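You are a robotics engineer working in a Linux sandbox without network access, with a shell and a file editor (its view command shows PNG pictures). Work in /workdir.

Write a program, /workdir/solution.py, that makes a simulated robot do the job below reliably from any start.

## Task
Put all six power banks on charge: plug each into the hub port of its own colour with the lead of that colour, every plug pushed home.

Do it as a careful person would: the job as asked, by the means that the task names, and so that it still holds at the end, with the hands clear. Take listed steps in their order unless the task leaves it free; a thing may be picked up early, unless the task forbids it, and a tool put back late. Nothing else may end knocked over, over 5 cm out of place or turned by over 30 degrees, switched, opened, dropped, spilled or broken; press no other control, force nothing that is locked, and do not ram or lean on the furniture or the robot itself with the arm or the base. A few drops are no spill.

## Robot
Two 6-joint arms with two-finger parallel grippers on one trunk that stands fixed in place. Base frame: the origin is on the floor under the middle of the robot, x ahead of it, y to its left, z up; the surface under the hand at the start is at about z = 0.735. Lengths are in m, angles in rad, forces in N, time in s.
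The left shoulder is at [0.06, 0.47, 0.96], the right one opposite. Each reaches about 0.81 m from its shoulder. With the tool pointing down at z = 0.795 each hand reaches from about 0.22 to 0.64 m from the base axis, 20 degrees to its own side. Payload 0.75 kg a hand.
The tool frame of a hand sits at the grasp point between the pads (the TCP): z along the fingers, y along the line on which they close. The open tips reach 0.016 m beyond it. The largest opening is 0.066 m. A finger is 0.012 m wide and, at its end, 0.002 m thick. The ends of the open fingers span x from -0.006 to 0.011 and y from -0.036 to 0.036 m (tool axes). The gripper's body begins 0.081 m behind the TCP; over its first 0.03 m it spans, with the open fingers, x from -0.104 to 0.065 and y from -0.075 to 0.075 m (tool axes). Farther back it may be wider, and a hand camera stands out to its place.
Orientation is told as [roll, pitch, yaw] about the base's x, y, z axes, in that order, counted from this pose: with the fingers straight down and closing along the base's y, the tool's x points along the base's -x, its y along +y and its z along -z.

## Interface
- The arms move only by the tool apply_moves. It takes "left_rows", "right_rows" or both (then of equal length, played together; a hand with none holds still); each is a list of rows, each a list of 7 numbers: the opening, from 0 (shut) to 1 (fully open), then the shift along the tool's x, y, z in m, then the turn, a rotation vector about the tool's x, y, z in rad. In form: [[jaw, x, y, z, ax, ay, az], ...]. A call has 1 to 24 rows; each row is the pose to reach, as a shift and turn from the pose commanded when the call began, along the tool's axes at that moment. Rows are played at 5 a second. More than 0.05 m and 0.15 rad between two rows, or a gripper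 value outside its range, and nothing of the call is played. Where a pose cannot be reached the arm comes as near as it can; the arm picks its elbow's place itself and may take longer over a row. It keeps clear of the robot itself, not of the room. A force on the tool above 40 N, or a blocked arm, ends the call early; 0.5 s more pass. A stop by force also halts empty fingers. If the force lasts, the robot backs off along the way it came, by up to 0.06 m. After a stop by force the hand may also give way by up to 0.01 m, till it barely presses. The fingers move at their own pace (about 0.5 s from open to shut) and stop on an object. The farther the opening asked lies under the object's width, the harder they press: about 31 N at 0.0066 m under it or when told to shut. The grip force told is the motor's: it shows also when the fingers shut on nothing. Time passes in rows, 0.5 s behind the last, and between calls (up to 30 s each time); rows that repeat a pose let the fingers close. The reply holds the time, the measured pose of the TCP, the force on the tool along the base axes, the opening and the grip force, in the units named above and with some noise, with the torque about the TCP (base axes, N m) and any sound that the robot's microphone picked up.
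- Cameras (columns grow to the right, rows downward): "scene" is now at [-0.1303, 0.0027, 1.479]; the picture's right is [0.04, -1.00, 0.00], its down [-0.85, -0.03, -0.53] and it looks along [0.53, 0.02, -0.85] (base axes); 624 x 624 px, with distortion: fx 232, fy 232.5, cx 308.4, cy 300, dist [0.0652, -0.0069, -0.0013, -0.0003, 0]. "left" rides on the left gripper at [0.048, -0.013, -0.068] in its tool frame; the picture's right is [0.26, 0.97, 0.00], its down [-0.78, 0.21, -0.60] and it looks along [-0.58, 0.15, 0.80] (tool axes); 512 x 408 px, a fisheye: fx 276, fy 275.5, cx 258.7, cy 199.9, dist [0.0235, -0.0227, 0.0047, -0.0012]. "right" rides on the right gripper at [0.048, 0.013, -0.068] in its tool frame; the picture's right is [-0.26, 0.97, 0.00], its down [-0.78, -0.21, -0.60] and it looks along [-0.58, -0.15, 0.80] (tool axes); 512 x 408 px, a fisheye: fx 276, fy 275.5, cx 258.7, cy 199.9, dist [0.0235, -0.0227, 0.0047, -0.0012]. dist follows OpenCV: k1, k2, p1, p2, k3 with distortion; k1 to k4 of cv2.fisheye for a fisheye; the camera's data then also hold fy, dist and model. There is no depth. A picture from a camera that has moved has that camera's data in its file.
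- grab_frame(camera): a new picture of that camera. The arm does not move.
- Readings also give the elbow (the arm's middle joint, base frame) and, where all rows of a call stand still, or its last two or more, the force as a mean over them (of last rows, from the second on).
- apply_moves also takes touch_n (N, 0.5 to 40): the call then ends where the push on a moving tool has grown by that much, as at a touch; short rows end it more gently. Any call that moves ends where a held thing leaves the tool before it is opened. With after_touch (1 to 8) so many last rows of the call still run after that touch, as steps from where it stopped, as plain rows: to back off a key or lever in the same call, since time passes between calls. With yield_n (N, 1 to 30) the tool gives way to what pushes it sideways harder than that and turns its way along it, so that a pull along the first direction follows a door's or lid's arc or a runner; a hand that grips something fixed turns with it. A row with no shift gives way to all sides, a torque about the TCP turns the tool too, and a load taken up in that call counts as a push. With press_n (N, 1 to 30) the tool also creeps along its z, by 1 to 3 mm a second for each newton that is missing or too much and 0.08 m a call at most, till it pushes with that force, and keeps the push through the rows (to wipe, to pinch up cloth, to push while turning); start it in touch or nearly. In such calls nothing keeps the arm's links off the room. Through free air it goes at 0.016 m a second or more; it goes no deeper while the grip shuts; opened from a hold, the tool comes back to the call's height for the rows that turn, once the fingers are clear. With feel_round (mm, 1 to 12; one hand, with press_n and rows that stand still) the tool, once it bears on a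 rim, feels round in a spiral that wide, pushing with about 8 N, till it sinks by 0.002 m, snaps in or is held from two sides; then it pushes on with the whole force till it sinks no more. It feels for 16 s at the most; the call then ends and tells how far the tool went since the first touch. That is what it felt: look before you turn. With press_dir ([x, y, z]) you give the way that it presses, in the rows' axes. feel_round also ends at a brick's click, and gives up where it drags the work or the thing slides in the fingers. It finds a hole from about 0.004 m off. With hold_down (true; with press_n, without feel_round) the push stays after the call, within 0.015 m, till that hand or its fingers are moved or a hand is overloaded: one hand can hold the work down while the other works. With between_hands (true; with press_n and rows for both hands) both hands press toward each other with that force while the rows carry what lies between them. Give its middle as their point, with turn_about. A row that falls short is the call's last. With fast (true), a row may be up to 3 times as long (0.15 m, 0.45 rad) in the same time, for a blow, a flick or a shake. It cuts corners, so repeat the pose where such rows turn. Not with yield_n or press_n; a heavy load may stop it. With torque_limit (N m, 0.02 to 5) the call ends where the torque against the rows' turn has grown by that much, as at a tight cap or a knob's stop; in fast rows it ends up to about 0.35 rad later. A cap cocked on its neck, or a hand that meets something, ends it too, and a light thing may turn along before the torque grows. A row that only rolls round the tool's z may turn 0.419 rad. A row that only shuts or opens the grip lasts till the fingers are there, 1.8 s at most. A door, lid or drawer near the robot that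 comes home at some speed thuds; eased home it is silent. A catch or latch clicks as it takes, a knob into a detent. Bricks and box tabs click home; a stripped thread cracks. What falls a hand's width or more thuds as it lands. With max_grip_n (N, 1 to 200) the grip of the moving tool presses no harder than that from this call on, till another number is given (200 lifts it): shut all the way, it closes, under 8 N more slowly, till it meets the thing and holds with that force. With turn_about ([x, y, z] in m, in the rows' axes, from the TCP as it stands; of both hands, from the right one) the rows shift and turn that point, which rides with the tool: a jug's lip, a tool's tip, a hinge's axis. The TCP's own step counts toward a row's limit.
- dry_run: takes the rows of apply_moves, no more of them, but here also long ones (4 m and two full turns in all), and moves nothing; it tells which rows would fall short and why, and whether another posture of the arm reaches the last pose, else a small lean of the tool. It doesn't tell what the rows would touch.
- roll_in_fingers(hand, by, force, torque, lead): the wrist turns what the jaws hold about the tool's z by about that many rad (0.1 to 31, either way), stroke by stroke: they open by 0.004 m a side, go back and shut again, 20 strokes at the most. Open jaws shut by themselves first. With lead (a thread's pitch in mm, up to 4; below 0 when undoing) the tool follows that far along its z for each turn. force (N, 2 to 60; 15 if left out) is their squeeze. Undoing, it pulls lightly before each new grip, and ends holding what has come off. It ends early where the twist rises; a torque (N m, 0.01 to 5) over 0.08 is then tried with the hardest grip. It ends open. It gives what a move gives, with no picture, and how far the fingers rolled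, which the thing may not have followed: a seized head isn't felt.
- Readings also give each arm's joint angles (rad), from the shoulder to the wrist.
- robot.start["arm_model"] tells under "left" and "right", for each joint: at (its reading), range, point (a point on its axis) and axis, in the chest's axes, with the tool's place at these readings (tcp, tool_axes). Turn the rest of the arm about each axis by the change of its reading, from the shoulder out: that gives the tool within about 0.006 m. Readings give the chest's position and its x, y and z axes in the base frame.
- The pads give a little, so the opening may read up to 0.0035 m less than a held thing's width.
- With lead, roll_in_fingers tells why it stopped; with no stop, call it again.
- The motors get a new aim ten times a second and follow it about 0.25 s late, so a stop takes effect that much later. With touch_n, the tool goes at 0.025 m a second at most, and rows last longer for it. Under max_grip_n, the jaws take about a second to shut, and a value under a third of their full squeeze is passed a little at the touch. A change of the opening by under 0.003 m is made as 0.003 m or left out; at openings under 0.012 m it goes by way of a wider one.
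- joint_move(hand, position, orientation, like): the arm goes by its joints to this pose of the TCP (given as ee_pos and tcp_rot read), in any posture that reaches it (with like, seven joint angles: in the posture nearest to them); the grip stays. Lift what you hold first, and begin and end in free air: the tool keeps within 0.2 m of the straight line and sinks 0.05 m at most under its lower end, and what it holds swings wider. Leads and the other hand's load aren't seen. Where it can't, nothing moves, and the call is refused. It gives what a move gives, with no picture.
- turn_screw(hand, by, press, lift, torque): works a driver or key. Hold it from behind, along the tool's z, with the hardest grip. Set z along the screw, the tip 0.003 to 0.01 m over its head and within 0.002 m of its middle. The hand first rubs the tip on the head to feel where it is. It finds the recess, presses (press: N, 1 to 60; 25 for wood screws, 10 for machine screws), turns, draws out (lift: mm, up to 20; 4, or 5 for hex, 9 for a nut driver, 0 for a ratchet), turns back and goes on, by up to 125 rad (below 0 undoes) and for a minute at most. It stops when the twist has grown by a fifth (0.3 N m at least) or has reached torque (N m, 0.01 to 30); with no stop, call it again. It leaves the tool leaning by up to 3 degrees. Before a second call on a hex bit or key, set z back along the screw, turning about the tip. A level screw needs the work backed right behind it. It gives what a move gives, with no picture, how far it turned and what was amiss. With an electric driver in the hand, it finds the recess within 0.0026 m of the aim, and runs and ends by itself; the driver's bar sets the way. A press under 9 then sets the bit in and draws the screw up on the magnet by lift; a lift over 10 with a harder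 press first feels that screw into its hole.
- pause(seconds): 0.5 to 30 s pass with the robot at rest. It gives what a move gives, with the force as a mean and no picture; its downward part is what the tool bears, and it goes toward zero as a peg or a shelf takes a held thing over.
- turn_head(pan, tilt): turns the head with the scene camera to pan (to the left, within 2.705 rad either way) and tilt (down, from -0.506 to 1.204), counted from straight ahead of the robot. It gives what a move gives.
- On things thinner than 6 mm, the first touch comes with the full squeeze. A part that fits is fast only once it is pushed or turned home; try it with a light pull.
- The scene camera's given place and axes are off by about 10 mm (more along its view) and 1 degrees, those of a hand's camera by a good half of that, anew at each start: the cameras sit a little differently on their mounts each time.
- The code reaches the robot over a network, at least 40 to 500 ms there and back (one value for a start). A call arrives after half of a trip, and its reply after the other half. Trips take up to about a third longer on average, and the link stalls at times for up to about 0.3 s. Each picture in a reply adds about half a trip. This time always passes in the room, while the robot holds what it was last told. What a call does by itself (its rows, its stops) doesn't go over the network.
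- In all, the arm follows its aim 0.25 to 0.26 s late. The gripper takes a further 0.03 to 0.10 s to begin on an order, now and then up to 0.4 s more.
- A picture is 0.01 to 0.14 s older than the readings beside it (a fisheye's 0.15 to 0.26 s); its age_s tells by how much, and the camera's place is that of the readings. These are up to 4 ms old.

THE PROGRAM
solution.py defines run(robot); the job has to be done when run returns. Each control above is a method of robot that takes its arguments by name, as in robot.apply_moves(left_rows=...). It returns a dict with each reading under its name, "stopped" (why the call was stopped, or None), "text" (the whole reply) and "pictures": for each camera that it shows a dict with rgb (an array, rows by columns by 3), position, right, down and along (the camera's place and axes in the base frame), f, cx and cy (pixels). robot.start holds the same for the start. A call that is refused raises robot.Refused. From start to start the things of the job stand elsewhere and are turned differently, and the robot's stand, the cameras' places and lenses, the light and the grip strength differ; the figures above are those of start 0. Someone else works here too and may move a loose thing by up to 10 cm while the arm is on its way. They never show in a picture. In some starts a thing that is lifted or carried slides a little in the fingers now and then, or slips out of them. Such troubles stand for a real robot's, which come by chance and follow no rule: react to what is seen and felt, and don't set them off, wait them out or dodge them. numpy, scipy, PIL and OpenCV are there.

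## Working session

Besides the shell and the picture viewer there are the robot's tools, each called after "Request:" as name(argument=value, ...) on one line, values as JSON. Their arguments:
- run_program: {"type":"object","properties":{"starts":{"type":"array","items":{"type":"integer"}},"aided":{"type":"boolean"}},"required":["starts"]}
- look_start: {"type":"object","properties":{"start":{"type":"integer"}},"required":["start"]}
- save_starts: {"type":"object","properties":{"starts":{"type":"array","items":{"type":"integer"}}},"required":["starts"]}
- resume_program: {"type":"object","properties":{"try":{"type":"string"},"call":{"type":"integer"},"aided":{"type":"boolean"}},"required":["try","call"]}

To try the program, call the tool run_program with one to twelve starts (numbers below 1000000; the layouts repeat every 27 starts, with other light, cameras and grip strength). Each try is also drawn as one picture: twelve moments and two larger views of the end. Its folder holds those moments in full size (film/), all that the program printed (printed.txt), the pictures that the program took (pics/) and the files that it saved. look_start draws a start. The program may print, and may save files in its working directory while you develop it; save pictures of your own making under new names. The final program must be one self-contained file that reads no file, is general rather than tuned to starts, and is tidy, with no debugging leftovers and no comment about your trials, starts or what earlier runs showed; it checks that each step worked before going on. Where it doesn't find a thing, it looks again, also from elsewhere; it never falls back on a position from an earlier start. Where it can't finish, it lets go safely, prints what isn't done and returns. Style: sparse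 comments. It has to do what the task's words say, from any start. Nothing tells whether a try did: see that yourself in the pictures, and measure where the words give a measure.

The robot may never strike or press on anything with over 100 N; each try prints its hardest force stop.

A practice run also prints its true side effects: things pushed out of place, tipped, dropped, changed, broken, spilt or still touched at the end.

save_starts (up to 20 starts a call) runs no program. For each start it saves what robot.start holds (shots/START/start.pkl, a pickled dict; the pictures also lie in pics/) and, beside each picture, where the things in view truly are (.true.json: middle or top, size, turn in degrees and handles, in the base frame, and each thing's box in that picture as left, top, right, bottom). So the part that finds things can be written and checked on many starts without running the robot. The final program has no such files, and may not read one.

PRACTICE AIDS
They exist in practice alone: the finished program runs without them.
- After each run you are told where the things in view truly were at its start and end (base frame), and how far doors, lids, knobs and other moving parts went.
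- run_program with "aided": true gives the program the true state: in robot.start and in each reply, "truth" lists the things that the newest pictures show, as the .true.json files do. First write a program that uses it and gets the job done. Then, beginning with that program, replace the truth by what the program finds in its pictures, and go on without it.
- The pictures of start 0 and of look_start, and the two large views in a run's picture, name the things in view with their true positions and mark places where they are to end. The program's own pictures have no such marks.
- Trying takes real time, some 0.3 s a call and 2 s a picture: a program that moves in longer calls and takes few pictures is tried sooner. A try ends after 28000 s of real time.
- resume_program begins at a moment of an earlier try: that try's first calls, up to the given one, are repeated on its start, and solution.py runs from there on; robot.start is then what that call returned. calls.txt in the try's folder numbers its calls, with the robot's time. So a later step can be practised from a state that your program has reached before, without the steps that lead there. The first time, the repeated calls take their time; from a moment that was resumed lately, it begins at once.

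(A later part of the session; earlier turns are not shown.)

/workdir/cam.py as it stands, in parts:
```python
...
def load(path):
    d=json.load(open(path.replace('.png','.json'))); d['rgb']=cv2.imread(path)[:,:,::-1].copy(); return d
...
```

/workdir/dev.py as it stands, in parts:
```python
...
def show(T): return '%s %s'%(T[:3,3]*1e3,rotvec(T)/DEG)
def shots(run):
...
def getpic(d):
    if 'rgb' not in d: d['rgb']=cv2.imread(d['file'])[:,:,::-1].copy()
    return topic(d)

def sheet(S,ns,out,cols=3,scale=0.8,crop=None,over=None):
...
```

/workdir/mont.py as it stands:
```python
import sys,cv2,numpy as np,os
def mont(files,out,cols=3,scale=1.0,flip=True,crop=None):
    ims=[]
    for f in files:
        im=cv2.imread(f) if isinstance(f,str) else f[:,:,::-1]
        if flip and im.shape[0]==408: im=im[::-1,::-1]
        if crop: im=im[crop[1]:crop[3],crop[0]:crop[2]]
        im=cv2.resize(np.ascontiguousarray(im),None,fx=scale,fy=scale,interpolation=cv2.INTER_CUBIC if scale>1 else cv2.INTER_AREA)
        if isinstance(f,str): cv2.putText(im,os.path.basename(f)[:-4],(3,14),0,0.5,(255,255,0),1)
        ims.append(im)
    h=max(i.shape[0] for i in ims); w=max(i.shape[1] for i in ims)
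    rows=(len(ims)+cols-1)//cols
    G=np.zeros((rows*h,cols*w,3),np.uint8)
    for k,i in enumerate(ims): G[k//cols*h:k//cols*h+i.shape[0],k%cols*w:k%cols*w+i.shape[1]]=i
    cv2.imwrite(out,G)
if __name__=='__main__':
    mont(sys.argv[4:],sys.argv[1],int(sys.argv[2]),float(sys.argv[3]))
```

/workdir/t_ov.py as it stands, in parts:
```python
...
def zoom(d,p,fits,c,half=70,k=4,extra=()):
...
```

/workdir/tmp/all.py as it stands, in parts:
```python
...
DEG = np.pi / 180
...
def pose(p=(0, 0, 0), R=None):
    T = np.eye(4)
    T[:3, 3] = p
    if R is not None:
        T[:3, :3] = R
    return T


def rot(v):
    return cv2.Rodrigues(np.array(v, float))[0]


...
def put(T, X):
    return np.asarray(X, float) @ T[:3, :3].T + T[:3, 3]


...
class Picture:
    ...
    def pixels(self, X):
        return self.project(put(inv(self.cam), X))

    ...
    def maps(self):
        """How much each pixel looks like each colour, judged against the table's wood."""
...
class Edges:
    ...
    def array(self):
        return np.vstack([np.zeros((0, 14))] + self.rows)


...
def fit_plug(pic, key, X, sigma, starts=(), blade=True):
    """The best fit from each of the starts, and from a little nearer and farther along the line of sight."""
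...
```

```bash
cd /workdir; grep -n -B7 "SHORT" runs/024_start2/printed.txt | head -40 | cut -c1-330; python3 - <<'E'
from dev import *
S=shots('024_start2'); ns=[n for n in S if 380<=n<=405 or 478<=n<=492]; print([(n,S[n]['tag']) for n in ns])
sheet(S,ns[:9],'tmp/a.png',3,0.8)
P=pickle.load(open('runs/024_start2/plays.pkl','rb'))
for i,p in enumerate(P):
    if any('stopped in' in t for t in p['text']) and p['n']<600:
        for q in P[i-2:i+1]: print(q['n'],show(q['read']),'aim',show(q['last'][-1]),'F',q['ft'],q['torque'],q['raw'])
        print()
E
```

```text
221-[376]  seat s 180 0.97 p 61 0.95 [ 0.5 -0.4 -0.4] [-0.2  1.  -0.3]
222-HOME wide blue plug 376
223-[379][381][383]   saw narrow blue plug 0.92 [ 285.8 -316.9] -55
224-PLAN narrow blue plug cost 0.51 right 0.12 False dock from [ -70.1 -175.3    4. ] [  0.    0.  -55.9]
225-[385] mid 0.87 55 [ 285.2 -321.9  735.8] [ -1.3   0.5 -58. ]
226-[387] near 0.90 57 [ 285.7 -321.1  735.4] [ -2.1   0.4 -57.9] 0.4
227- down [-0.3  0.2  1.2] [ 0.5  1.1 18. ]
228:[392]   SHORT ['stops so far: 1, the hardest at 40 N', 'stopped in row 1 (right hand): the force on the tool passed its limit at 40 N (the readings are from after the stop); the commanded pose is now the measured one']
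--
276-[474]  seat s 133 0.96 p 59 1.00 [-0.5 -0.2  0. ] [ 0.  -0.3 -0.5]
277-HOME wide pink plug 474
278-[477][479][481]   saw narrow pink plug 0.95 [ 270.8 -377.1] -65
279-PLAN narrow pink plug cost 1.37 right 0.35 True [ -40. -260.    4.] [  0.    0.  -57.3] from [ -85.8 -235.5    4. ] [  0.   0. -66.]
280-[483] mid 0.87 52 [ 272.4 -377.2  735.6] [ -0.9  -1.5 -64.1]
281-[485] near 0.86 48 [ 271.7 -376.1  736.9] [ -1.8  -2.  -64.3] 0.7
282- down [-0.4 -0.3  1.5] [-9.2 -6.2 28.5]
283:[489]   SHORT ['stops so far: 2, the hardest at 53 N', 'stopped in row 1 (right hand): the force on the tool passed its limit at 53 N (the readings are from after the stop); the commanded pose is now the measured one']
--
285-[497]  seat s 151 0.99 p 62 1.00 [-0.6 -0.2  0.1] [ 0.3 -0.2 -0.4]
286-[499]   saw narrow pink plug 0.98 [ 271.3 -383. ] -65
287-   saw narrow pink plug 0.44 [ 278.  -212.3] 0
288-PLAN narrow pink plug cost 1.37 right 0.35 True [ -40. -260.    4.] [  0.    0.  -57.3] from [ -85.4 -241.4    4. ] [  0.   0. -66.]
289-[501] mid 0.90 54 [ 267.5 -379.4  735.8] [ -1.1  -1.1 -67.1]
290-[503] near 0.86 49 [ 267.3 -378.5  736.7] [ -1.4  -1.8 -67.2] 0.7
291- down [ 0.2 -0.1  1.6] [-4.3 -8.5 29.8]
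292:[508]   SHORT ['stops so far: 3, the hardest at 56 N', 'stopped in row 1 (right hand): the force on the tool passed its limit at 56 N (the readings are from after the stop); the commanded pose is now the measured one']
--
297-[520][522][524][526]  cord from mate 51 [[-0.036, -0.07, 0.028], [-0.06, -0.071, 0.024], [-0.085, -0.069, 0.019], [-0.109, -0.069, 0.014], [-0.133, -0.072, 0.009], [-0.153, -0.086, 0.004], [-0.158, -0.11, 0.003], [-0.151, -0.133, 0.004], [-0.136, -0.152, 0.001], [-0.123, -0.173, 0.003], [-0.112, -0.196, 0.002]]
298-found no grip on the pink cord; trying again
299-[528]  seat s 160 0.98 p 64 1.00 [-0.6 -0.3  0. ] [ 0.1 -0.  -0.5]
300-[530]   saw narrow pink plug 0.98 [ 266.5 -384.1] -70
301-   saw narrow pink plug 0.45 [ 249.3 -203.4] 175
302-[532][534][536][538]  cord  26 [[-0.1, -0.212, 0.004], [-0.113, -0.191, 0.006], [-0.124, -0.169, 0.002], [-0.138, -0.148, 0.002], [-0.153, -0.129, 0.002], [-0.158, -0.105, 0.003]]
303-TUG narrow pink plug right 3 [-104.7 -207.    11.6] [-137.5   80.9   38.8] by [20.  34.6 16. ]
304:[540]   SHORT ['stops so far: 4, the hardest at 56 N', 'stopped in row 1 (right hand): the force on the tool passed its limit at 54 N (the readings are from after the stop); the commanded pose is now the measured one']
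305-the right hand was stopped; trying again
306-[551]  seat s 154 0.99 p 63 1.00 [-0.6 -0.2  0. ] [ 0.2 -0.1 -0.1]
307-[553]   saw narrow pink plug 0.99 [ 264.6 -385.4] -70
308-   saw narrow pink plug 0.45 [ 249.6 -203.7] 175
309-[555][557][559][561]  cord from mate 51 [[-0.036, -0.07, 0.028], [-0.061, -0.07, 0.024], [-0.085, -0.07, 0.021], [-0.109, -0.069, 0.012], [-0.132, -0.073, 0.005], [-0.152, -0.087, 0.002], [-0.159, -0.11, 0.002], [-0.152, -0.134, 0.003], [-0.136, -0.153, 0.003], [-0.123, -0.174, 0.002], [-0.113, -0.197, 0.002]]
[(381, 'glance'), (383, 'glance'), (385, 'mid'), (387, 'near'), (392, 'open'), (400, 'seat'), (403, 'glance'), (405, 'mid'), (479, 'glance'), (481, 'glance'), (483, 'mid'), (485, 'near'), (489, 'open')]
390 [ 279.3 -313.5  751.2] [ 88.963 151.764  -2.036] aim [ 274.98  -318.291  745.871] [ 88.798 151.949  -3.742] F [-1.4, -2.7, 13.0] [0.17, 0.07, -0.05] [0.674, 0.318, 0.0, 2.419, -0.187, 0.407, 1.908]
391 [ 279.3 -313.5  751.1] [ 88.963 151.764  -2.036] aim [ 273.931 -318.557  744.884] [ 88.693 152.096  -4.074] F [0.5, 1.1, 18.0] [-0.17, 0.41, -0.12] [0.675, 0.319, 0.0, 2.419, -0.188, 0.407, 1.909]
393 [ 278.6 -313.8  751.4] [ 88.513 151.857  -2.348] aim [ 273.931 -318.557  744.884] [ 88.693 152.096  -4.074] F [0.0, -0.3, -3.0] [0.12, -0.09, 0.01] [0.679, 0.318, 0.0, 2.421, -0.197, 0.408, 1.913]

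487 [ 266.2 -368.6  752.6] [-137.058   90.899   26.858] aim [ 264.297 -368.199  751.534] [-137.835   90.554   27.027] F [-1.4, -2.9, 21.8] [-0.28, 0.32, 0.13] [0.124, 0.326, 0.0, 2.538, 0.834, 0.532, -2.628]
488 [ 266.4 -368.6  752.5] [-136.864   91.127   27.046] aim [ 269.297 -366.8    751.202] [-137.896   90.107   26.506] F [-9.2, -6.2, 28.5] [-0.44, 0.23, -0.09] [0.122, 0.328, 0.0, 2.536, 0.834, 0.534, -2.627]
490 [ 262.8 -370.4  752.4] [-136.988   91.582   28.126] aim [ 269.297 -366.8    751.202] [-137.896   90.107   26.506] F [2.2, -0.3, -0.8] [0.14, 0.17, 0.03] [0.115, 0.328, 0.0, 2.539, 0.82, 0.543, -2.613]

506 [ 262.8 -370.6  752.6] [-134.754   94.182   26.494] aim [ 265.347 -369.844  751.388] [-135.031   93.714   26.066] F [-3.3, -7.2, 21.8] [-0.29, 0.38, 0.2] [0.115, 0.318, 0.0, 2.56, 0.871, 0.515, -2.625]
507 [ 263.2 -370.6  752.5] [-134.363   94.511   26.554] aim [ 265.037 -369.92   750.32 ] [-135.072   93.833   26.312] F [-4.3, -8.5, 29.8] [-0.42, 0.48, 0.22] [0.113, 0.319, 0.0, 2.56, 0.878, 0.515, -2.628]
509 [ 259.9 -372.1  752.5] [-134.293   94.523   27.346] aim [ 265.037 -369.92   750.32 ] [-135.072   93.833   26.312] F [4.6, 0.4, -0.3] [0.02, 0.04, 0.08] [0.105, 0.319, 0.0, 2.566, 0.876, 0.522, -2.635]

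542 [ 251.  -351.6  761.9] [-134.197   80.665   40.601] aim [ 254.579 -351.134  765.368] [-134.105   80.644   39.223] F [5.2, -0.7, -6.8] [0.11, 0.13, 0.08] [0.073, 0.375, 0.0, 2.51, 0.901, 0.726, -2.812]
543 [ 252.  -352.   752.1] [-133.473   81.416   40.518] aim [ 255.89  -350.637  748.933] [-134.203   80.559   39.342] F [-6.3, -6.0, 30.0] [-0.45, 0.21, 0.16] [0.068, 0.419, 0.0, 2.505, 0.939, 0.705, -2.854]
544 [ 246.8 -354.9  751.8] [-133.439   82.09    41.975] aim [ 255.89  -350.637  748.933] [-134.203   80.559   39.342] F [2.8, 2.2, -1.0] [-0.11, -0.16, -0.14] [0.056, 0.421, 0.0, 2.512, 0.92, 0.714, -2.843]

566 [ 220.  -215.6  753.5] [175.191  29.984 -26.255] aim [ 226.132 -211.946  752.164] [-175.35   -29.745   25.159] F [-6.4, -8.5, 18.7] [-0.14, -0.32, 0.04] [0.885, 0.464, 0.0, 2.135, 0.265, 0.787, -2.806]
567 [ 223.4 -221.9  753.3] [174.938  27.823 -26.909] aim [ 226.132 -211.946  752.164] [-175.35   -29.745   25.159] F [-1.2, -11.6, 25.0] [-0.45, 0.15, 0.02] [0.866, 0.464, 0.0, 2.138, 0.257, 0.798, -2.796]
568 [ 225.  -213.1  753.3] [174.739  29.738 -27.478] aim [ 263.25  -189.987  773.825] [-174.952  -29.81    23.925] F [2.6, 3.0, 7.8] [-0.17, 0.11, 0.15] [0.876, 0.482, 0.0, 2.101, 0.26, 0.82, -2.806]

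588 [ 256.3 -353.4  762.3] [-127.061   89.607   37.961] aim [ 255.437 -353.69   763.42 ] [-126.947   89.478   38.148] F [1.3, 1.1, 0.9] [-0.15, -0.14, -0.08] [0.049, 0.36, 0.0, 2.546, 1.007, 0.686, -2.801]
589 [ 257.3 -352.7  752.1] [-126.523   89.484   38.343] aim [ 260.284 -352.068  748.724] [-127.281   88.725   37.444] F [-4.0, -7.8, 26.5] [-0.18, 0.4, 0.24] [0.044, 0.41, 0.0, 2.536, 1.054, 0.674, -2.862]
590 [ 251.  -355.5  752.1] [-126.41    90.087   39.682] aim [ 260.284 -352.068  748.724] [-127.281   88.725   37.444] F [1.5, 0.4, -0.6] [0.16, 0.1, 0.0] [0.031, 0.41, 0.0, 2.548, 1.042, 0.679, -2.859]
```

View /workdir/tmp/a.png

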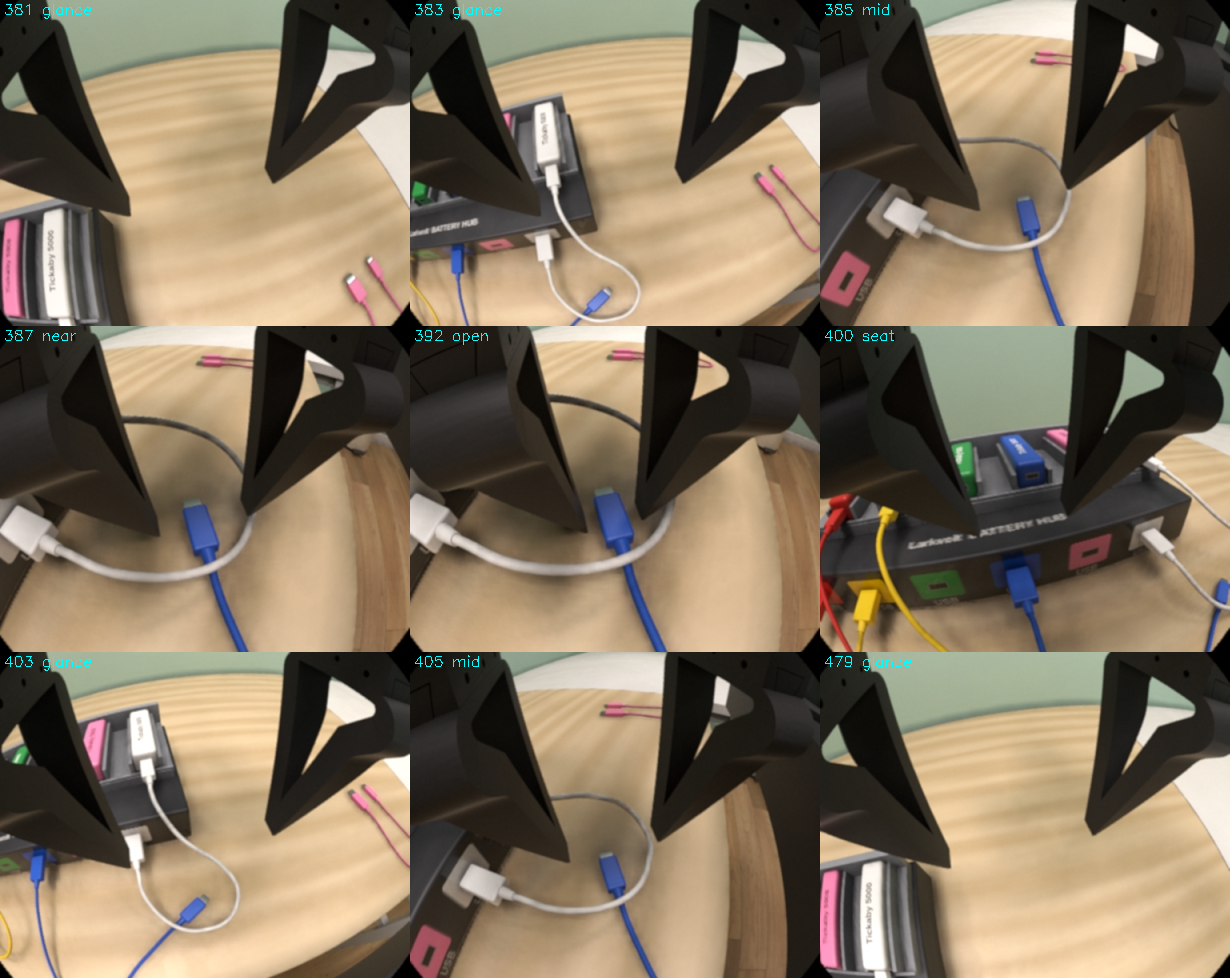

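```bash
cd /workdir; cat > t_w.py <<'E'
from dev import *
cases=[('024_start3',42),('024_start0',318),('024_start6',124),('024_start4',132),('024_start5',186),('024_start6',698),('024_start0',379),('024_start7',239)]
ims=[]
for r,n in cases:
    S=shots(r); n=min(S,key=lambda k:abs(k-n)); d=S[n]; p=getpic(d)
    a=np.ascontiguousarray(d['rgb'][::-1,::-1]); m=np.ascontiguousarray(np.repeat((p.maps[5]*255).astype(np.uint8)[::-1,::-1,None],3,2))
    cv2.putText(a,'%s %d %s'%(r,n,d['tag']),(3,14),0,0.5,(0,255,255),1)
    ims+=[cv2.resize(x,None,fx=0.7,fy=0.7,interpolation=cv2.INTER_AREA) for x in (a,m)]
mont(ims,'tmp/a.png',4,1.0,flip=False)
E
python3 t_w.py
```

```text
(no output)
```

View /workdir/tmp/a.png

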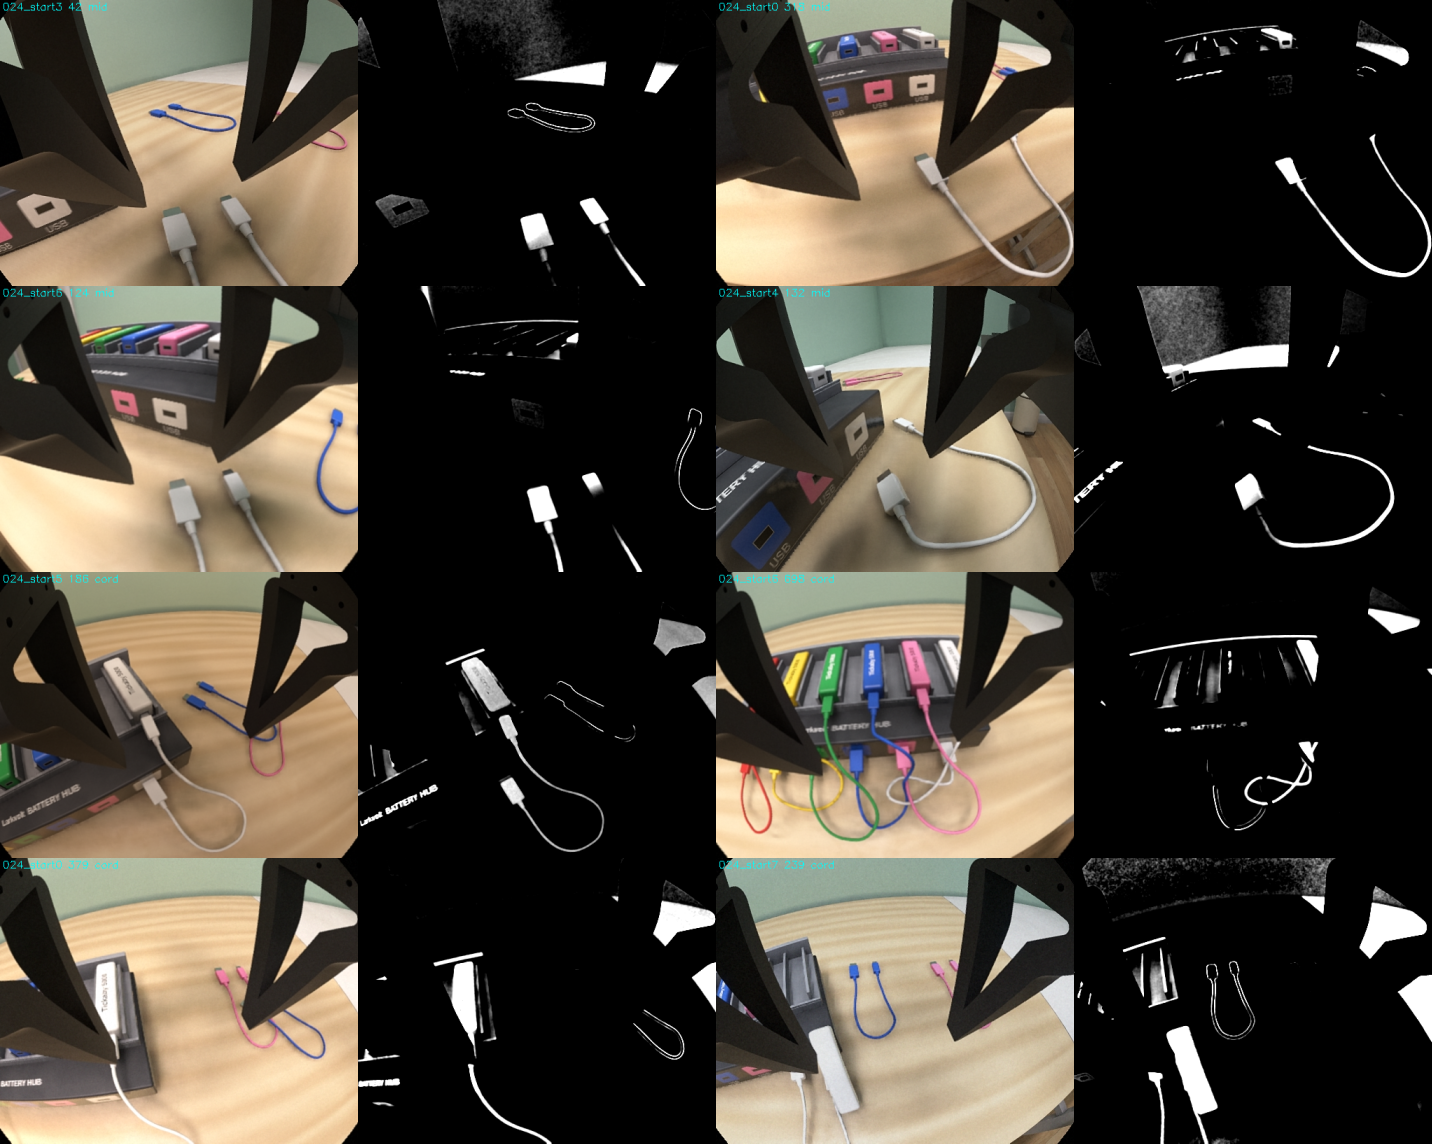

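```bash
cd /workdir; cat t_ov.py | head -40; grep -n -A3 "PLAN wide white" runs/024_start3/printed.txt | head -8 | cut -c1-200;  grep -n -B2 -A3 "PLAN wide white" runs/024_start6/printed.txt | head -12 | cut -c1-200; grep -n -B2 -A2 "^\[318\]" runs/024_start0/printed.txt | cut -c1-200; grep -n -B2 -A4 "^\[132\]" runs/024_start4/printed.txt | cut -c1-200
```

```text
from dev import *
def zoom(d,p,fits,c,half=70,k=4,extra=()):
    c=np.rint(c).astype(int); x0,y0=c[0]-half,c[1]-half
    M=np.array([[k,0,-k*x0],[0,k,-k*y0]],float)
    im=cv2.warpAffine(d['rgb'],M,(2*half*k,2*half*k),flags=cv2.INTER_CUBIC)
    im=np.clip(255*(im/255.)**0.75,0,255).astype(np.uint8)
    hid=cv2.warpAffine(p.hidden.astype(np.uint8),M,(2*half*k,2*half*k),flags=cv2.INTER_NEAREST)
    cv2.drawContours(im,cv2.findContours(hid,cv2.RETR_LIST,cv2.CHAIN_APPROX_NONE)[0],-1,(0,120,255),1)
    for f in fits:
        uv=p.pixels(put(f.pose,f.used[:,:3]))
        for q,g in zip(uv,f.good): cv2.circle(im,tuple(np.rint((q-(x0,y0))*k).astype(int)),2,(0,255,0) if g else (255,0,0),-1)
    for P in extra:
        for q in p.pixels(P): cv2.circle(im,tuple(np.rint((q-(x0,y0))*k).astype(int)),2,(255,255,0),-1)
    im=np.ascontiguousarray(im[::-1,::-1]); cv2.putText(im,'%d %s'%(d['n'],d['tag']),(3,14),0,0.5,(0,255,255),1)
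    return im
if __name__=='__main__':
    S=shots(21); ims=[]
    for n,key,h in ((151,(5,0),([-16.6,0,26.3],-152.7)),(164,(5,0),([-16.6,0,26.3],-152.7)),(205,(5,1),([-15.3,0,24],-153.5)),(212,(5,1),([-15.3,0,22],-155.5)),(232,(5,1),([-15.8,0,21.5],-154.7)),(317,(5,1),([-15.3,0,28.2],-142.3))):
        d=S[n]; p=getpic(d); p.hidden=finger_shadow(p,d['mount'],d['width'],1)
        hold=pose(np.array(h[0])*1e-3,rot((0,h[1]*DEG,0))); X=d['tool']@hold
        f=fit_plug(p,*key,X,(0.0012, 0.0002, 0.001, 0.005, 0.04, 0.005), reaches=(5, 3, 2, 1.5))
        print(n,f.count,f.share,show(inv(d['tool'])@f.pose),f.spread[:6]*1e3,d['width'])
        ims.append(zoom(d,p,[f],p.pixels(put(X,(-0.012,0,0))),56,4))
    mont(ims,'tmp/a.png',3,1,flip=False)
30:PLAN wide white plug cost 0.00 right 0.45 False dock from [ -40.7 -214.     4. ] [  0.    0.  -19.9]
31-[42] mid 0.50 42 [ 344.7 -279.3  738.6] [  0.3  -0.9 -29.9]
32-the wide white plug is not where it was; trying again
33-[46]   saw wide white plug 0.97 [ 336.3 -286.2] -30
--
35:PLAN wide white plug cost 0.00 right 0.45 False dock from [ -41.  -213.7    4. ] [  0.    0.  -19.9]
36-[48] mid 0.55 48 [ 344.2 -279.4  738.8] [ -0.  -3. -30.]
37-the wide white plug is not where it was; trying again
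75-[122]   saw wide white plug 0.93 [ 408.7 -188.1] 35
76-   saw narrow white plug 0.90 [ 431.1 -221.8] 35
77:PLAN wide white plug cost 0.30 right 0.25 False dock from [ -53.4 -162.8    4. ] [ 0.   0.  43.4]
78-[124] mid 0.52 43 [ 407.5 -188.6  738.9] [ 1.1 -1.4 34. ]
79-the wide white plug is not where it was; trying again
80-[128]   saw wide white plug 0.87 [ 408.6 -188.1] 35
81-   saw narrow white plug 0.91 [ 430.5 -222.2] 35
82:PLAN wide white plug cost 0.30 right 0.25 False dock from [ -53.5 -162.8    4. ] [ 0.   0.  43.4]
83-[130] mid 0.93 81 [ 406.6 -191.2  734. ] [-1.2 -0.3 34.2]
84-[132] near 0.79 69 [ 405.1 -190.   734.6] [-1.3  1.9 33.8] 0.7
85- down [-0.8  1.1 -0. ] [-1.8 -1.   3.9]
210-   saw narrow white plug 0.78 [ 316.8 -115.9] -35
211-PLAN wide white plug cost 0.12 right 0.25 False dock from [-107.3  -90.4    4. ] [0.  0.  7.6]
212:[318] mid 0.46 31 [336.1 -26.8 737.1] [0.  0.3 6.7]
213-the wide white plug is not where it was; trying again
214-[322]   saw wide white plug 0.90 [307.3   3.2] 0
79-   saw narrow white plug 0.96 [ 336.7 -195.9] -40
80-PLAN wide white plug cost 0.03 right 0.45 False dock from [-35.6 -96.5   4. ] [  0.    0.  -56.6]
81:[132] mid 0.63 51 [311.8 -85.9 744.8] [  1.    3.6 -59. ]
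82-[134] near 0.59 45 [312.2 -87.  744. ] [  0.5   4.  -59.1] 0.7
83- down [-0.  -0.1 -1.4] [-4.2 -8.7  2.4]
84-[139] open 0.58 44 [-18.6  -0.3  24.9] [   0.  -150.3   -1.1] width 0.0162 33.3
85-   SHORT ['stopped in row 17 (right hand): the held thing left the tool; the commanded pose is now the measured one']
```

```bash
cd /workdir; cat > t_w2.py <<'E'
from t_ov import *
ims=[]
for r,n,p0,rv in (('024_start3',42,[344.7,-279.3,738.6],[0.3,-0.9,-29.9]),('024_start6',124,[407.5,-188.6,738.9],[1.1,-1.4,34]),('024_start6',130,[406.6,-191.2,734.],[-1.2,-0.3,34.2]),('024_start0',318,[336.1,-26.8,737.1],[0,0.3,6.7]),('024_start4',132,[311.8,-85.9,744.8],[1,3.6,-59]),('024_start4',139,[312.2,-87,744],[0.5,4,-59.1])):
    d=shots(r)[n]; p=getpic(d); X=pose(np.array(p0)*1e-3,rot(np.array(rv)*DEG))
    f=fit_plug(p,(5,0),X,(0.004, 0.004, 0.006, 0.05, 0.07, 0.08)); print(f.share,f.count,show(f.pose))
    ims.append(zoom(d,p,[f],p.pixels(put(X,(-0.014,0,0))),56 if d['tag']=='mid' else 56,4))
mont(ims,'tmp/a.png',3,1,flip=False)
E
python3 t_w2.py
```

```text
0.4823529411764706 41 [ 344.806 -279.376  738.502] [  0.408  -1.546 -30.038]
0.4939759036144578 41 [ 407.519 -188.616  738.915] [ 2.13  -1.99  33.761]
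0.9310344827586207 81 [ 406.727 -191.139  733.821] [-1.756 -0.533 34.118]
0.463768115942029 32 [333.991 -25.971 739.176] [ 0.551 -1.778  7.845]
0.6329113924050633 50 [311.838 -85.97  745.037] [  1.453   6.835 -58.922]
0.6578947368421053 50 [313.536 -90.241 742.216] [ -0.748   4.349 -58.929]
```

View /workdir/tmp/a.png

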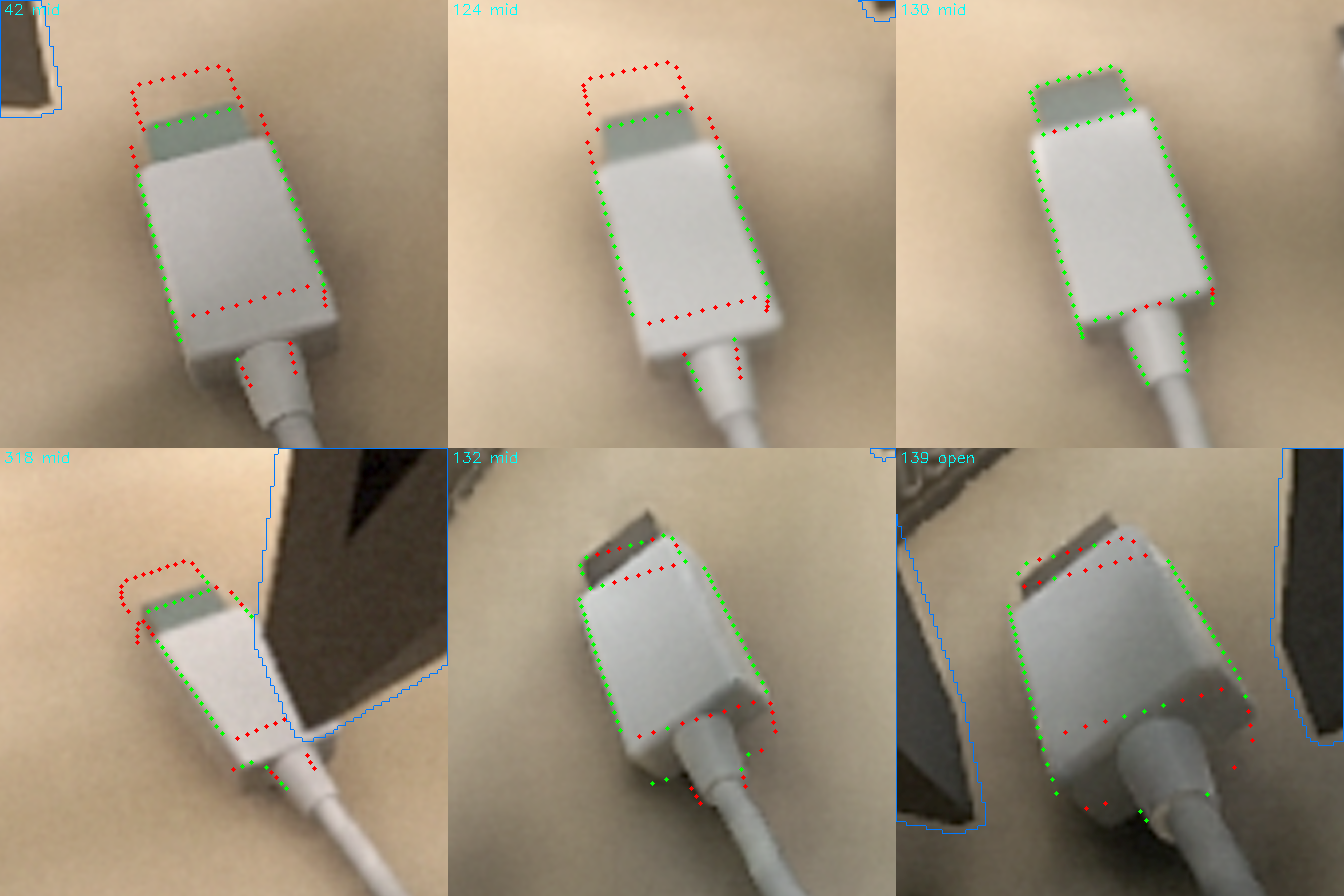

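```bash
cd /workdir; awk '/PLAN narrow white/{c++} c>=1' runs/024_start6/printed.txt | sed -n '6,62p' | cut -c1-150; python3 - <<'E'
from dev import *
S=shots('024_start6'); ns=[n for n in S if 255<=n<=700 and S[n]['hand']=='right' and S[n]['tag'] in('seat','glance','entry','end')]; print([(n,S[n]['tag']) for n in ns])
E
```

```text
 carried [-4.9 -7.5  1.4] 0.0109
[219]  entry p 32 0.91 s 131 0.95 hold [-16.4   0.2  22.8] 27.5 tip [-86.8  -2.6   5.2] [-0.5 -0.8 -0.7]
[221]  down  p 32 0.89 s 100 0.95 hold [-16.4   0.2  22.7] 26.3 tip [-22.7  -2.   -1.2] [-0.3 -0.9  0.2]
[223]  al0   p 29 0.83 s 93 0.99 hold [-16.3   0.2  22.9] 26.8 tip [-7.2  1.6 -1.3] [0.6 0.9 0.3]
[225]  al1   p 32 0.91 s 58 1.00 hold [-16.4   0.2  22.8] 26.6 tip [-0.8 -0.7 -1. ] [ 0.1 -0.  -0.3]
[227]  al2   p 36 0.88 s 62 1.00 hold [-16.8   0.1  22.1] 23.8 tip [-1.1  1.6  1.5] [ 0.2 -2.9  0.1]
[229]  al3   p 33 0.80 s 63 1.00 hold [-16.9   0.1  21.6] 23.0 tip [-1.   0.1  0.8] [ 0.1 -1.7 -0.1]
   push 1.5 [0.6 0.3 0.3] F [-10.   -9.1   1.7]
   push 4.0 [ 1.4  0.6 -0. ] F [-12.8  -9.2   3.1]
   push 7.0 [1.7 0.5 0.1] F [-13.8  -6.3   3.9]
   push 9.5 [ 2.7  0.4 -0. ] F [-15.3  -5.1   4.7]
[235]  end   p 36 0.88 s 56 0.98 hold [-16.9   0.1  21.6] 23.0 tip [1.5 1.1 1.1] [ 0.1 -1.4 -0.3]
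[238]  al0   p 32 0.78 s 88 0.94 hold [-16.7   0.1  21.5] 24.1 tip [-7.5  2.9 -0.7] [0.4 1.3 0.2]
[240]  al1   p 37 0.84 SLID(0.51) s 69 1.00 hold [-17.2   0.   21.6] 22.0 tip [-1.2  0.3  0.5] [-0.1 -1.9  0. ]
   push 1.5 [0.8 0.5 0.2] F [-9.5 -8.9  2.6]
   push 4.0 [1.6 0.5 0.3] F [-8.6 -3.3  2. ]
   push 7.0 [2.1 0.3 0.2] F [-13.5  -6.4   2.4]
   push 9.5 [2.5 0.2 0. ] F [-15.5  -6.2   4. ]
[246]  end   p 37 0.86 s 56 0.97 hold [-17.4   0.1  21.4] 21.4 tip [1.5 0.5 0.8] [-0.1 -2.5 -0. ]
[249]  al0   p 33 0.75 s 89 0.95 hold [-17.4   0.1  21.6] 22.6 tip [-7.6  2.4  1.3] [0.3 0.6 0.5]
[251]  al1   p 37 0.84 s 71 0.99 hold [-17.3   0.   21.6] 22.7 tip [-1.4  0.2  0.4] [-0.2  0.3 -0. ]
   push 1.5 [ 0.9 -0.  -0. ] F [-8.9 -7.5  1.4]
   push 4.0 [ 1.4 -0.5  0.2] F [-9.  -6.1  1.3]
   push 7.0 [ 2.5 -0.6 -0. ] F [-13.8  -8.9   1. ]
   push 9.5 [ 3.6 -0.2  0.2] F [-17.3  -9.2   3.4]
   push 12.0 [ 3.9 -0.1  0.1] F [-18.7  -7.7   6.1]
   push 14.0 [ 4.7 -0.3 -0.7] F [-20.8  -7.1   7.7]
   push 16.0 [ 5.2 -0.2 -2.1] F [-20.2  -3.8   7.9]
   push 18.0 [ 5.4 -0.5 -2.6] F [-25.4  -7.9   6.3]
   push 20.0 [ 5.8 -0.6 -3.1] F [-26.9  -7.3   6.4]
   push 22.0 [ 6.9 -0.9 -3.7] F [-24.2  -3.6   5.5]
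[263]  end   p 37 0.76 SLID(0.52) s 49 0.98 hold [-17.5   0.2  18.2] 15.4 tip [3.2 0.5 0.8] [-0.  -6.4 -0.4]
   push 1.5 [-0.   0.1  0.1] F [-4.6 -4.3 -0.3]
   push 4.0 [-0.   0.1  0.2] F [-5.6 -2.  -1.1]
   push 7.0 [-0.   0.2  0.3] F [-8.6 -2.5 -1.1]
   push 9.5 [0.1 0.  0.2] F [-13.4  -5.2  -0.4]
   push 12.0 [ 0.2 -0.1  0.1] F [-16.2  -5.3   2.5]
   push 14.0 [ 0.2 -0.2  0.1] F [-18.3  -6.    3.4]
   push 16.0 [ 0.3 -0.3  0.1] F [-19.   -4.3   6.1]
   push 18.0 [ 0.5 -0.2  0.1] F [-19.3  -2.1   7. ]
   push 20.0 [ 0.4 -0.3  0.1] F [-24.   -5.1   6. ]
   push 22.0 [ 1.3 -0.4  0.2] F [-22.4  -2.2   5.2]
[275]  end   p 37 0.77 s 43 1.00 hold [-17.5   0.2  18.1] 15.1 tip [3.9 0.3 0.9] [ 0.  -6.8 -0.9]
   push 1.5 [-0.1 -0.  -0. ] F [-3.3 -4.1  0.4]
   push 4.0 [-0.1 -0.1  0.1] F [-1.9  0.5 -0.1]
   push 7.0 [-0.1 -0.   0.1] F [-4.6  0.8 -0.6]
   push 9.5 [-0.1 -0.1  0.1] F [-6.8  0.7  0.4]
   push 12.0 [ 0.  -0.2 -0. ] F [-11.4  -2.5   1.8]
   push 14.0 [ 0.  -0.3 -0. ] F [-11.6   0.8   4.7]
   push 16.0 [ 0.2 -0.4 -0.1] F [-12.4   2.5   6.5]
   push 18.0 [ 0.3 -0.3 -0.1] F [-20.2  -4.7   5.5]
   push 20.0 [ 0.3 -0.4 -0.2] F [-18.   -0.1   5.7]
   push 22.0 [ 0.9 -0.8 -0. ] F [-22.3  -2.5   5.1] heard: snap
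[290]  seat s 88 0.98 p 45 0.87 [-2.   0.4  0.7] [-0.5 -2.5 -1. ]
[292]  seat s 72 0.95 p 45 0.87 [-1.3 -0.   0.6] [-0.1 -1.7 -0.8]
HOME narrow white plug 292
[295]   saw wide red plug 0.97 [649.1 277.3] -15
[(263, 'end'), (275, 'end'), (290, 'seat'), (292, 'seat'), (370, 'glance'), (384, 'entry'), (404, 'seat'), (407, 'glance'), (409, 'glance'), (411, 'glance'), (423, 'entry'), (445, 'seat'), (497, 'seat'), (540, 'glance'), (554, 'entry'), (582, 'glance'), (594, 'entry'), (613, 'seat'), (616, 'glance'), (626, 'entry'), (640, 'end'), (653, 'seat'), (667, 'seat'), (669, 'seat'), (671, 'seat'), (673, 'seat'), (675, 'seat'), (677, 'seat'), (679, 'seat'), (681, 'seat'), (683, 'seat'), (685, 'seat'), (688, 'glance'), (690, 'glance'), (692, 'glance'), (694, 'glance'), (696, 'glance')]
```

```bash
cd /workdir; python3 - <<'E'
from dev import *
S=shots('024_start6')
sheet(S,[229,275,290,292,370,404,411,445,540,582,613,653],'tmp/a.png',4,0.7)
E
```

```text
(no output)
```

View /workdir/tmp/a.png

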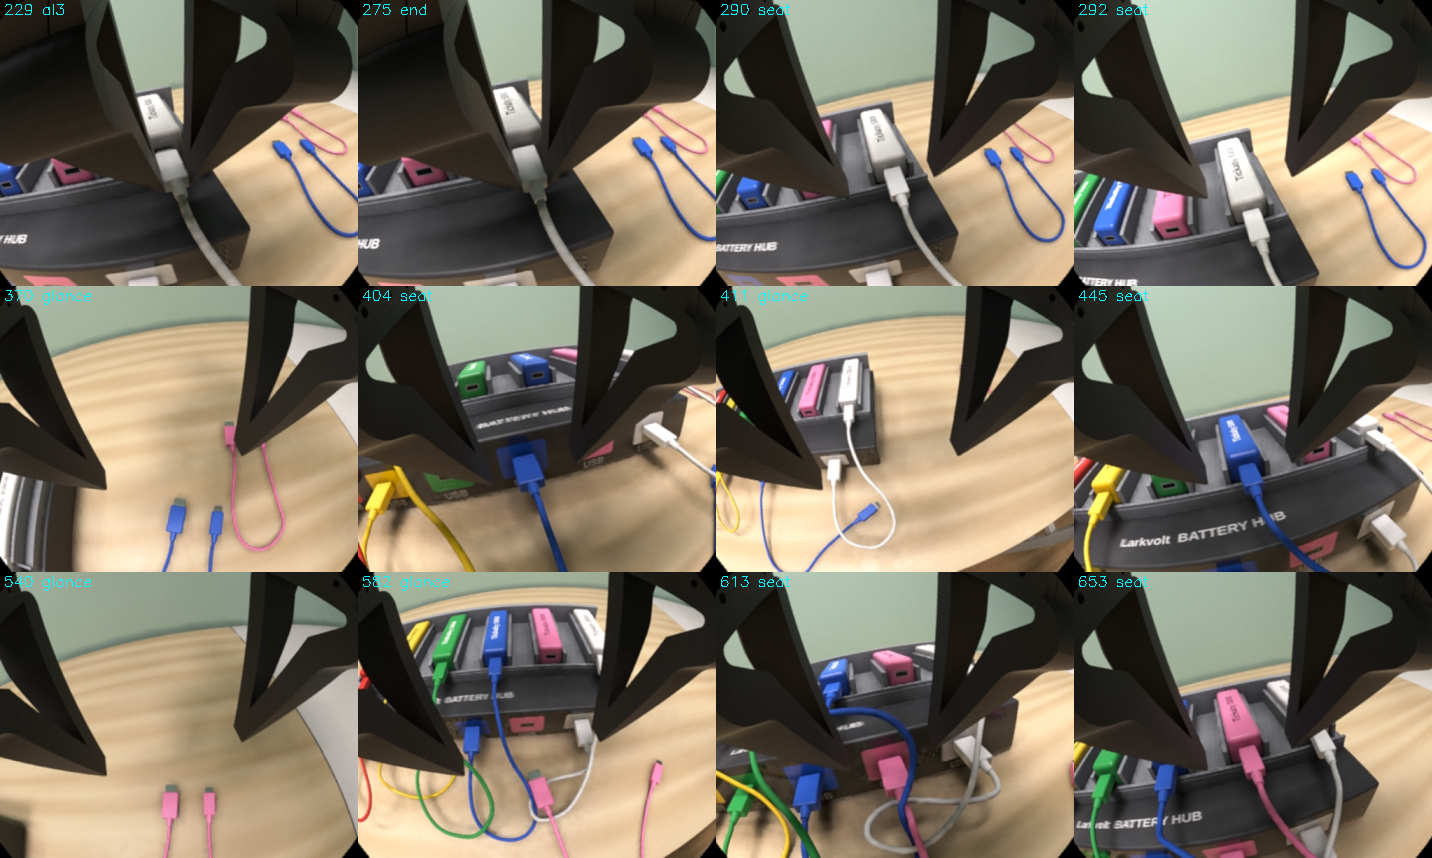

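```bash
cd /workdir; grep -n "^\[6[6-9][0-9]\]\|^\[70" runs/024_start6/printed.txt | cut -c1-200 | head -24; python3 - <<'E'
from dev import *
S=shots('024_start6')
print([(n,S[n]['tag']) for n in S if 675<n<706])
sheet(S,[679,681,683,685,698,700],'tmp/a.png',3,0.9)
E
```

```text
409:[660]  seat s 127 0.98 p 56 1.00 [-0.   0.4  0.2] [ 0.2 -0.6  0.4]
410:[662]  seat s 79 0.99 p 46 0.94 [ 0.7  0.9 -0. ] [ 0.6  0.  -0.3]
411:[664]  seat s 161 0.96 p 46 1.00 [ 0.2  0.5 -0.1] [0.2 0.1 0.1]
412:[667]  seat s 65 0.93 p 47 0.96 [-0.3 -0.1  0.2] [ 0.1 -1.   0.1]
413:[669]  seat s 114 0.86 p 45 1.00 [ 0.1 -0.1 -0.3] [-0.   0.9 -0.7]
414:[671]  seat s 67 0.96 p 51 1.00 [-1.3  0.1 -0.1] [ 0.1  0.3 -1.5]
415:[673]  seat s 104 0.90 p 40 0.98 [-0.5 -0.2  0. ] [-0.1 -0.1 -0.3]
416:[675]  seat s 62 0.94 p 49 0.96 [-0.5 -0.5  0.3] [-0.1 -0.7 -0.1]
417:[677]  seat s 79 0.84 p 41 0.87 [-0.7  0.   0.2] [-0.1 -0.5 -0.3]
418:[679]  seat s 46 0.90 p 7 0.12 [-3.3  0.   0.2] [ 0.  -0.9 -0.6]
419:[681]  seat s 36 0.95 p 7 0.12 [-2.7 -0.   0. ] [ 0.1 -0.3 -0.5]
420:[683]  seat s 38 0.93 p 6 0.11 [-2.1  0.   0.1] [ 0.  -0.4 -0.2]
421:[685]  seat s 42 0.91 p 6 0.12 [-3.9  0.   0.1] [ 0.1 -0.4 -0.3]
423:[688]   saw narrow white plug 0.44 [ 433.4 -145.1] -60
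425:[690]   saw narrow white plug 0.22 [ 473.2 -170.9] -10
426:[692]   saw narrow white plug 0.42 [ 423.1 -159.7] -115
427:[694][696][698][700][702][704]  cord from mate 1 [[-0.036, -0.126, 0.028]]
429:[706]  seat s 78 0.77 p 43 0.88 [-0.5 -0.2  0. ] [-0.1 -0.  -0.1]
430:[708]   saw narrow white plug 0.44 [ 434.  -144.7] -60
[(677, 'seat'), (679, 'seat'), (681, 'seat'), (683, 'seat'), (685, 'seat'), (688, 'glance'), (690, 'glance'), (692, 'glance'), (694, 'glance'), (696, 'glance'), (698, 'cord'), (700, 'cord'), (702, 'cord'), (704, 'cord')]
```

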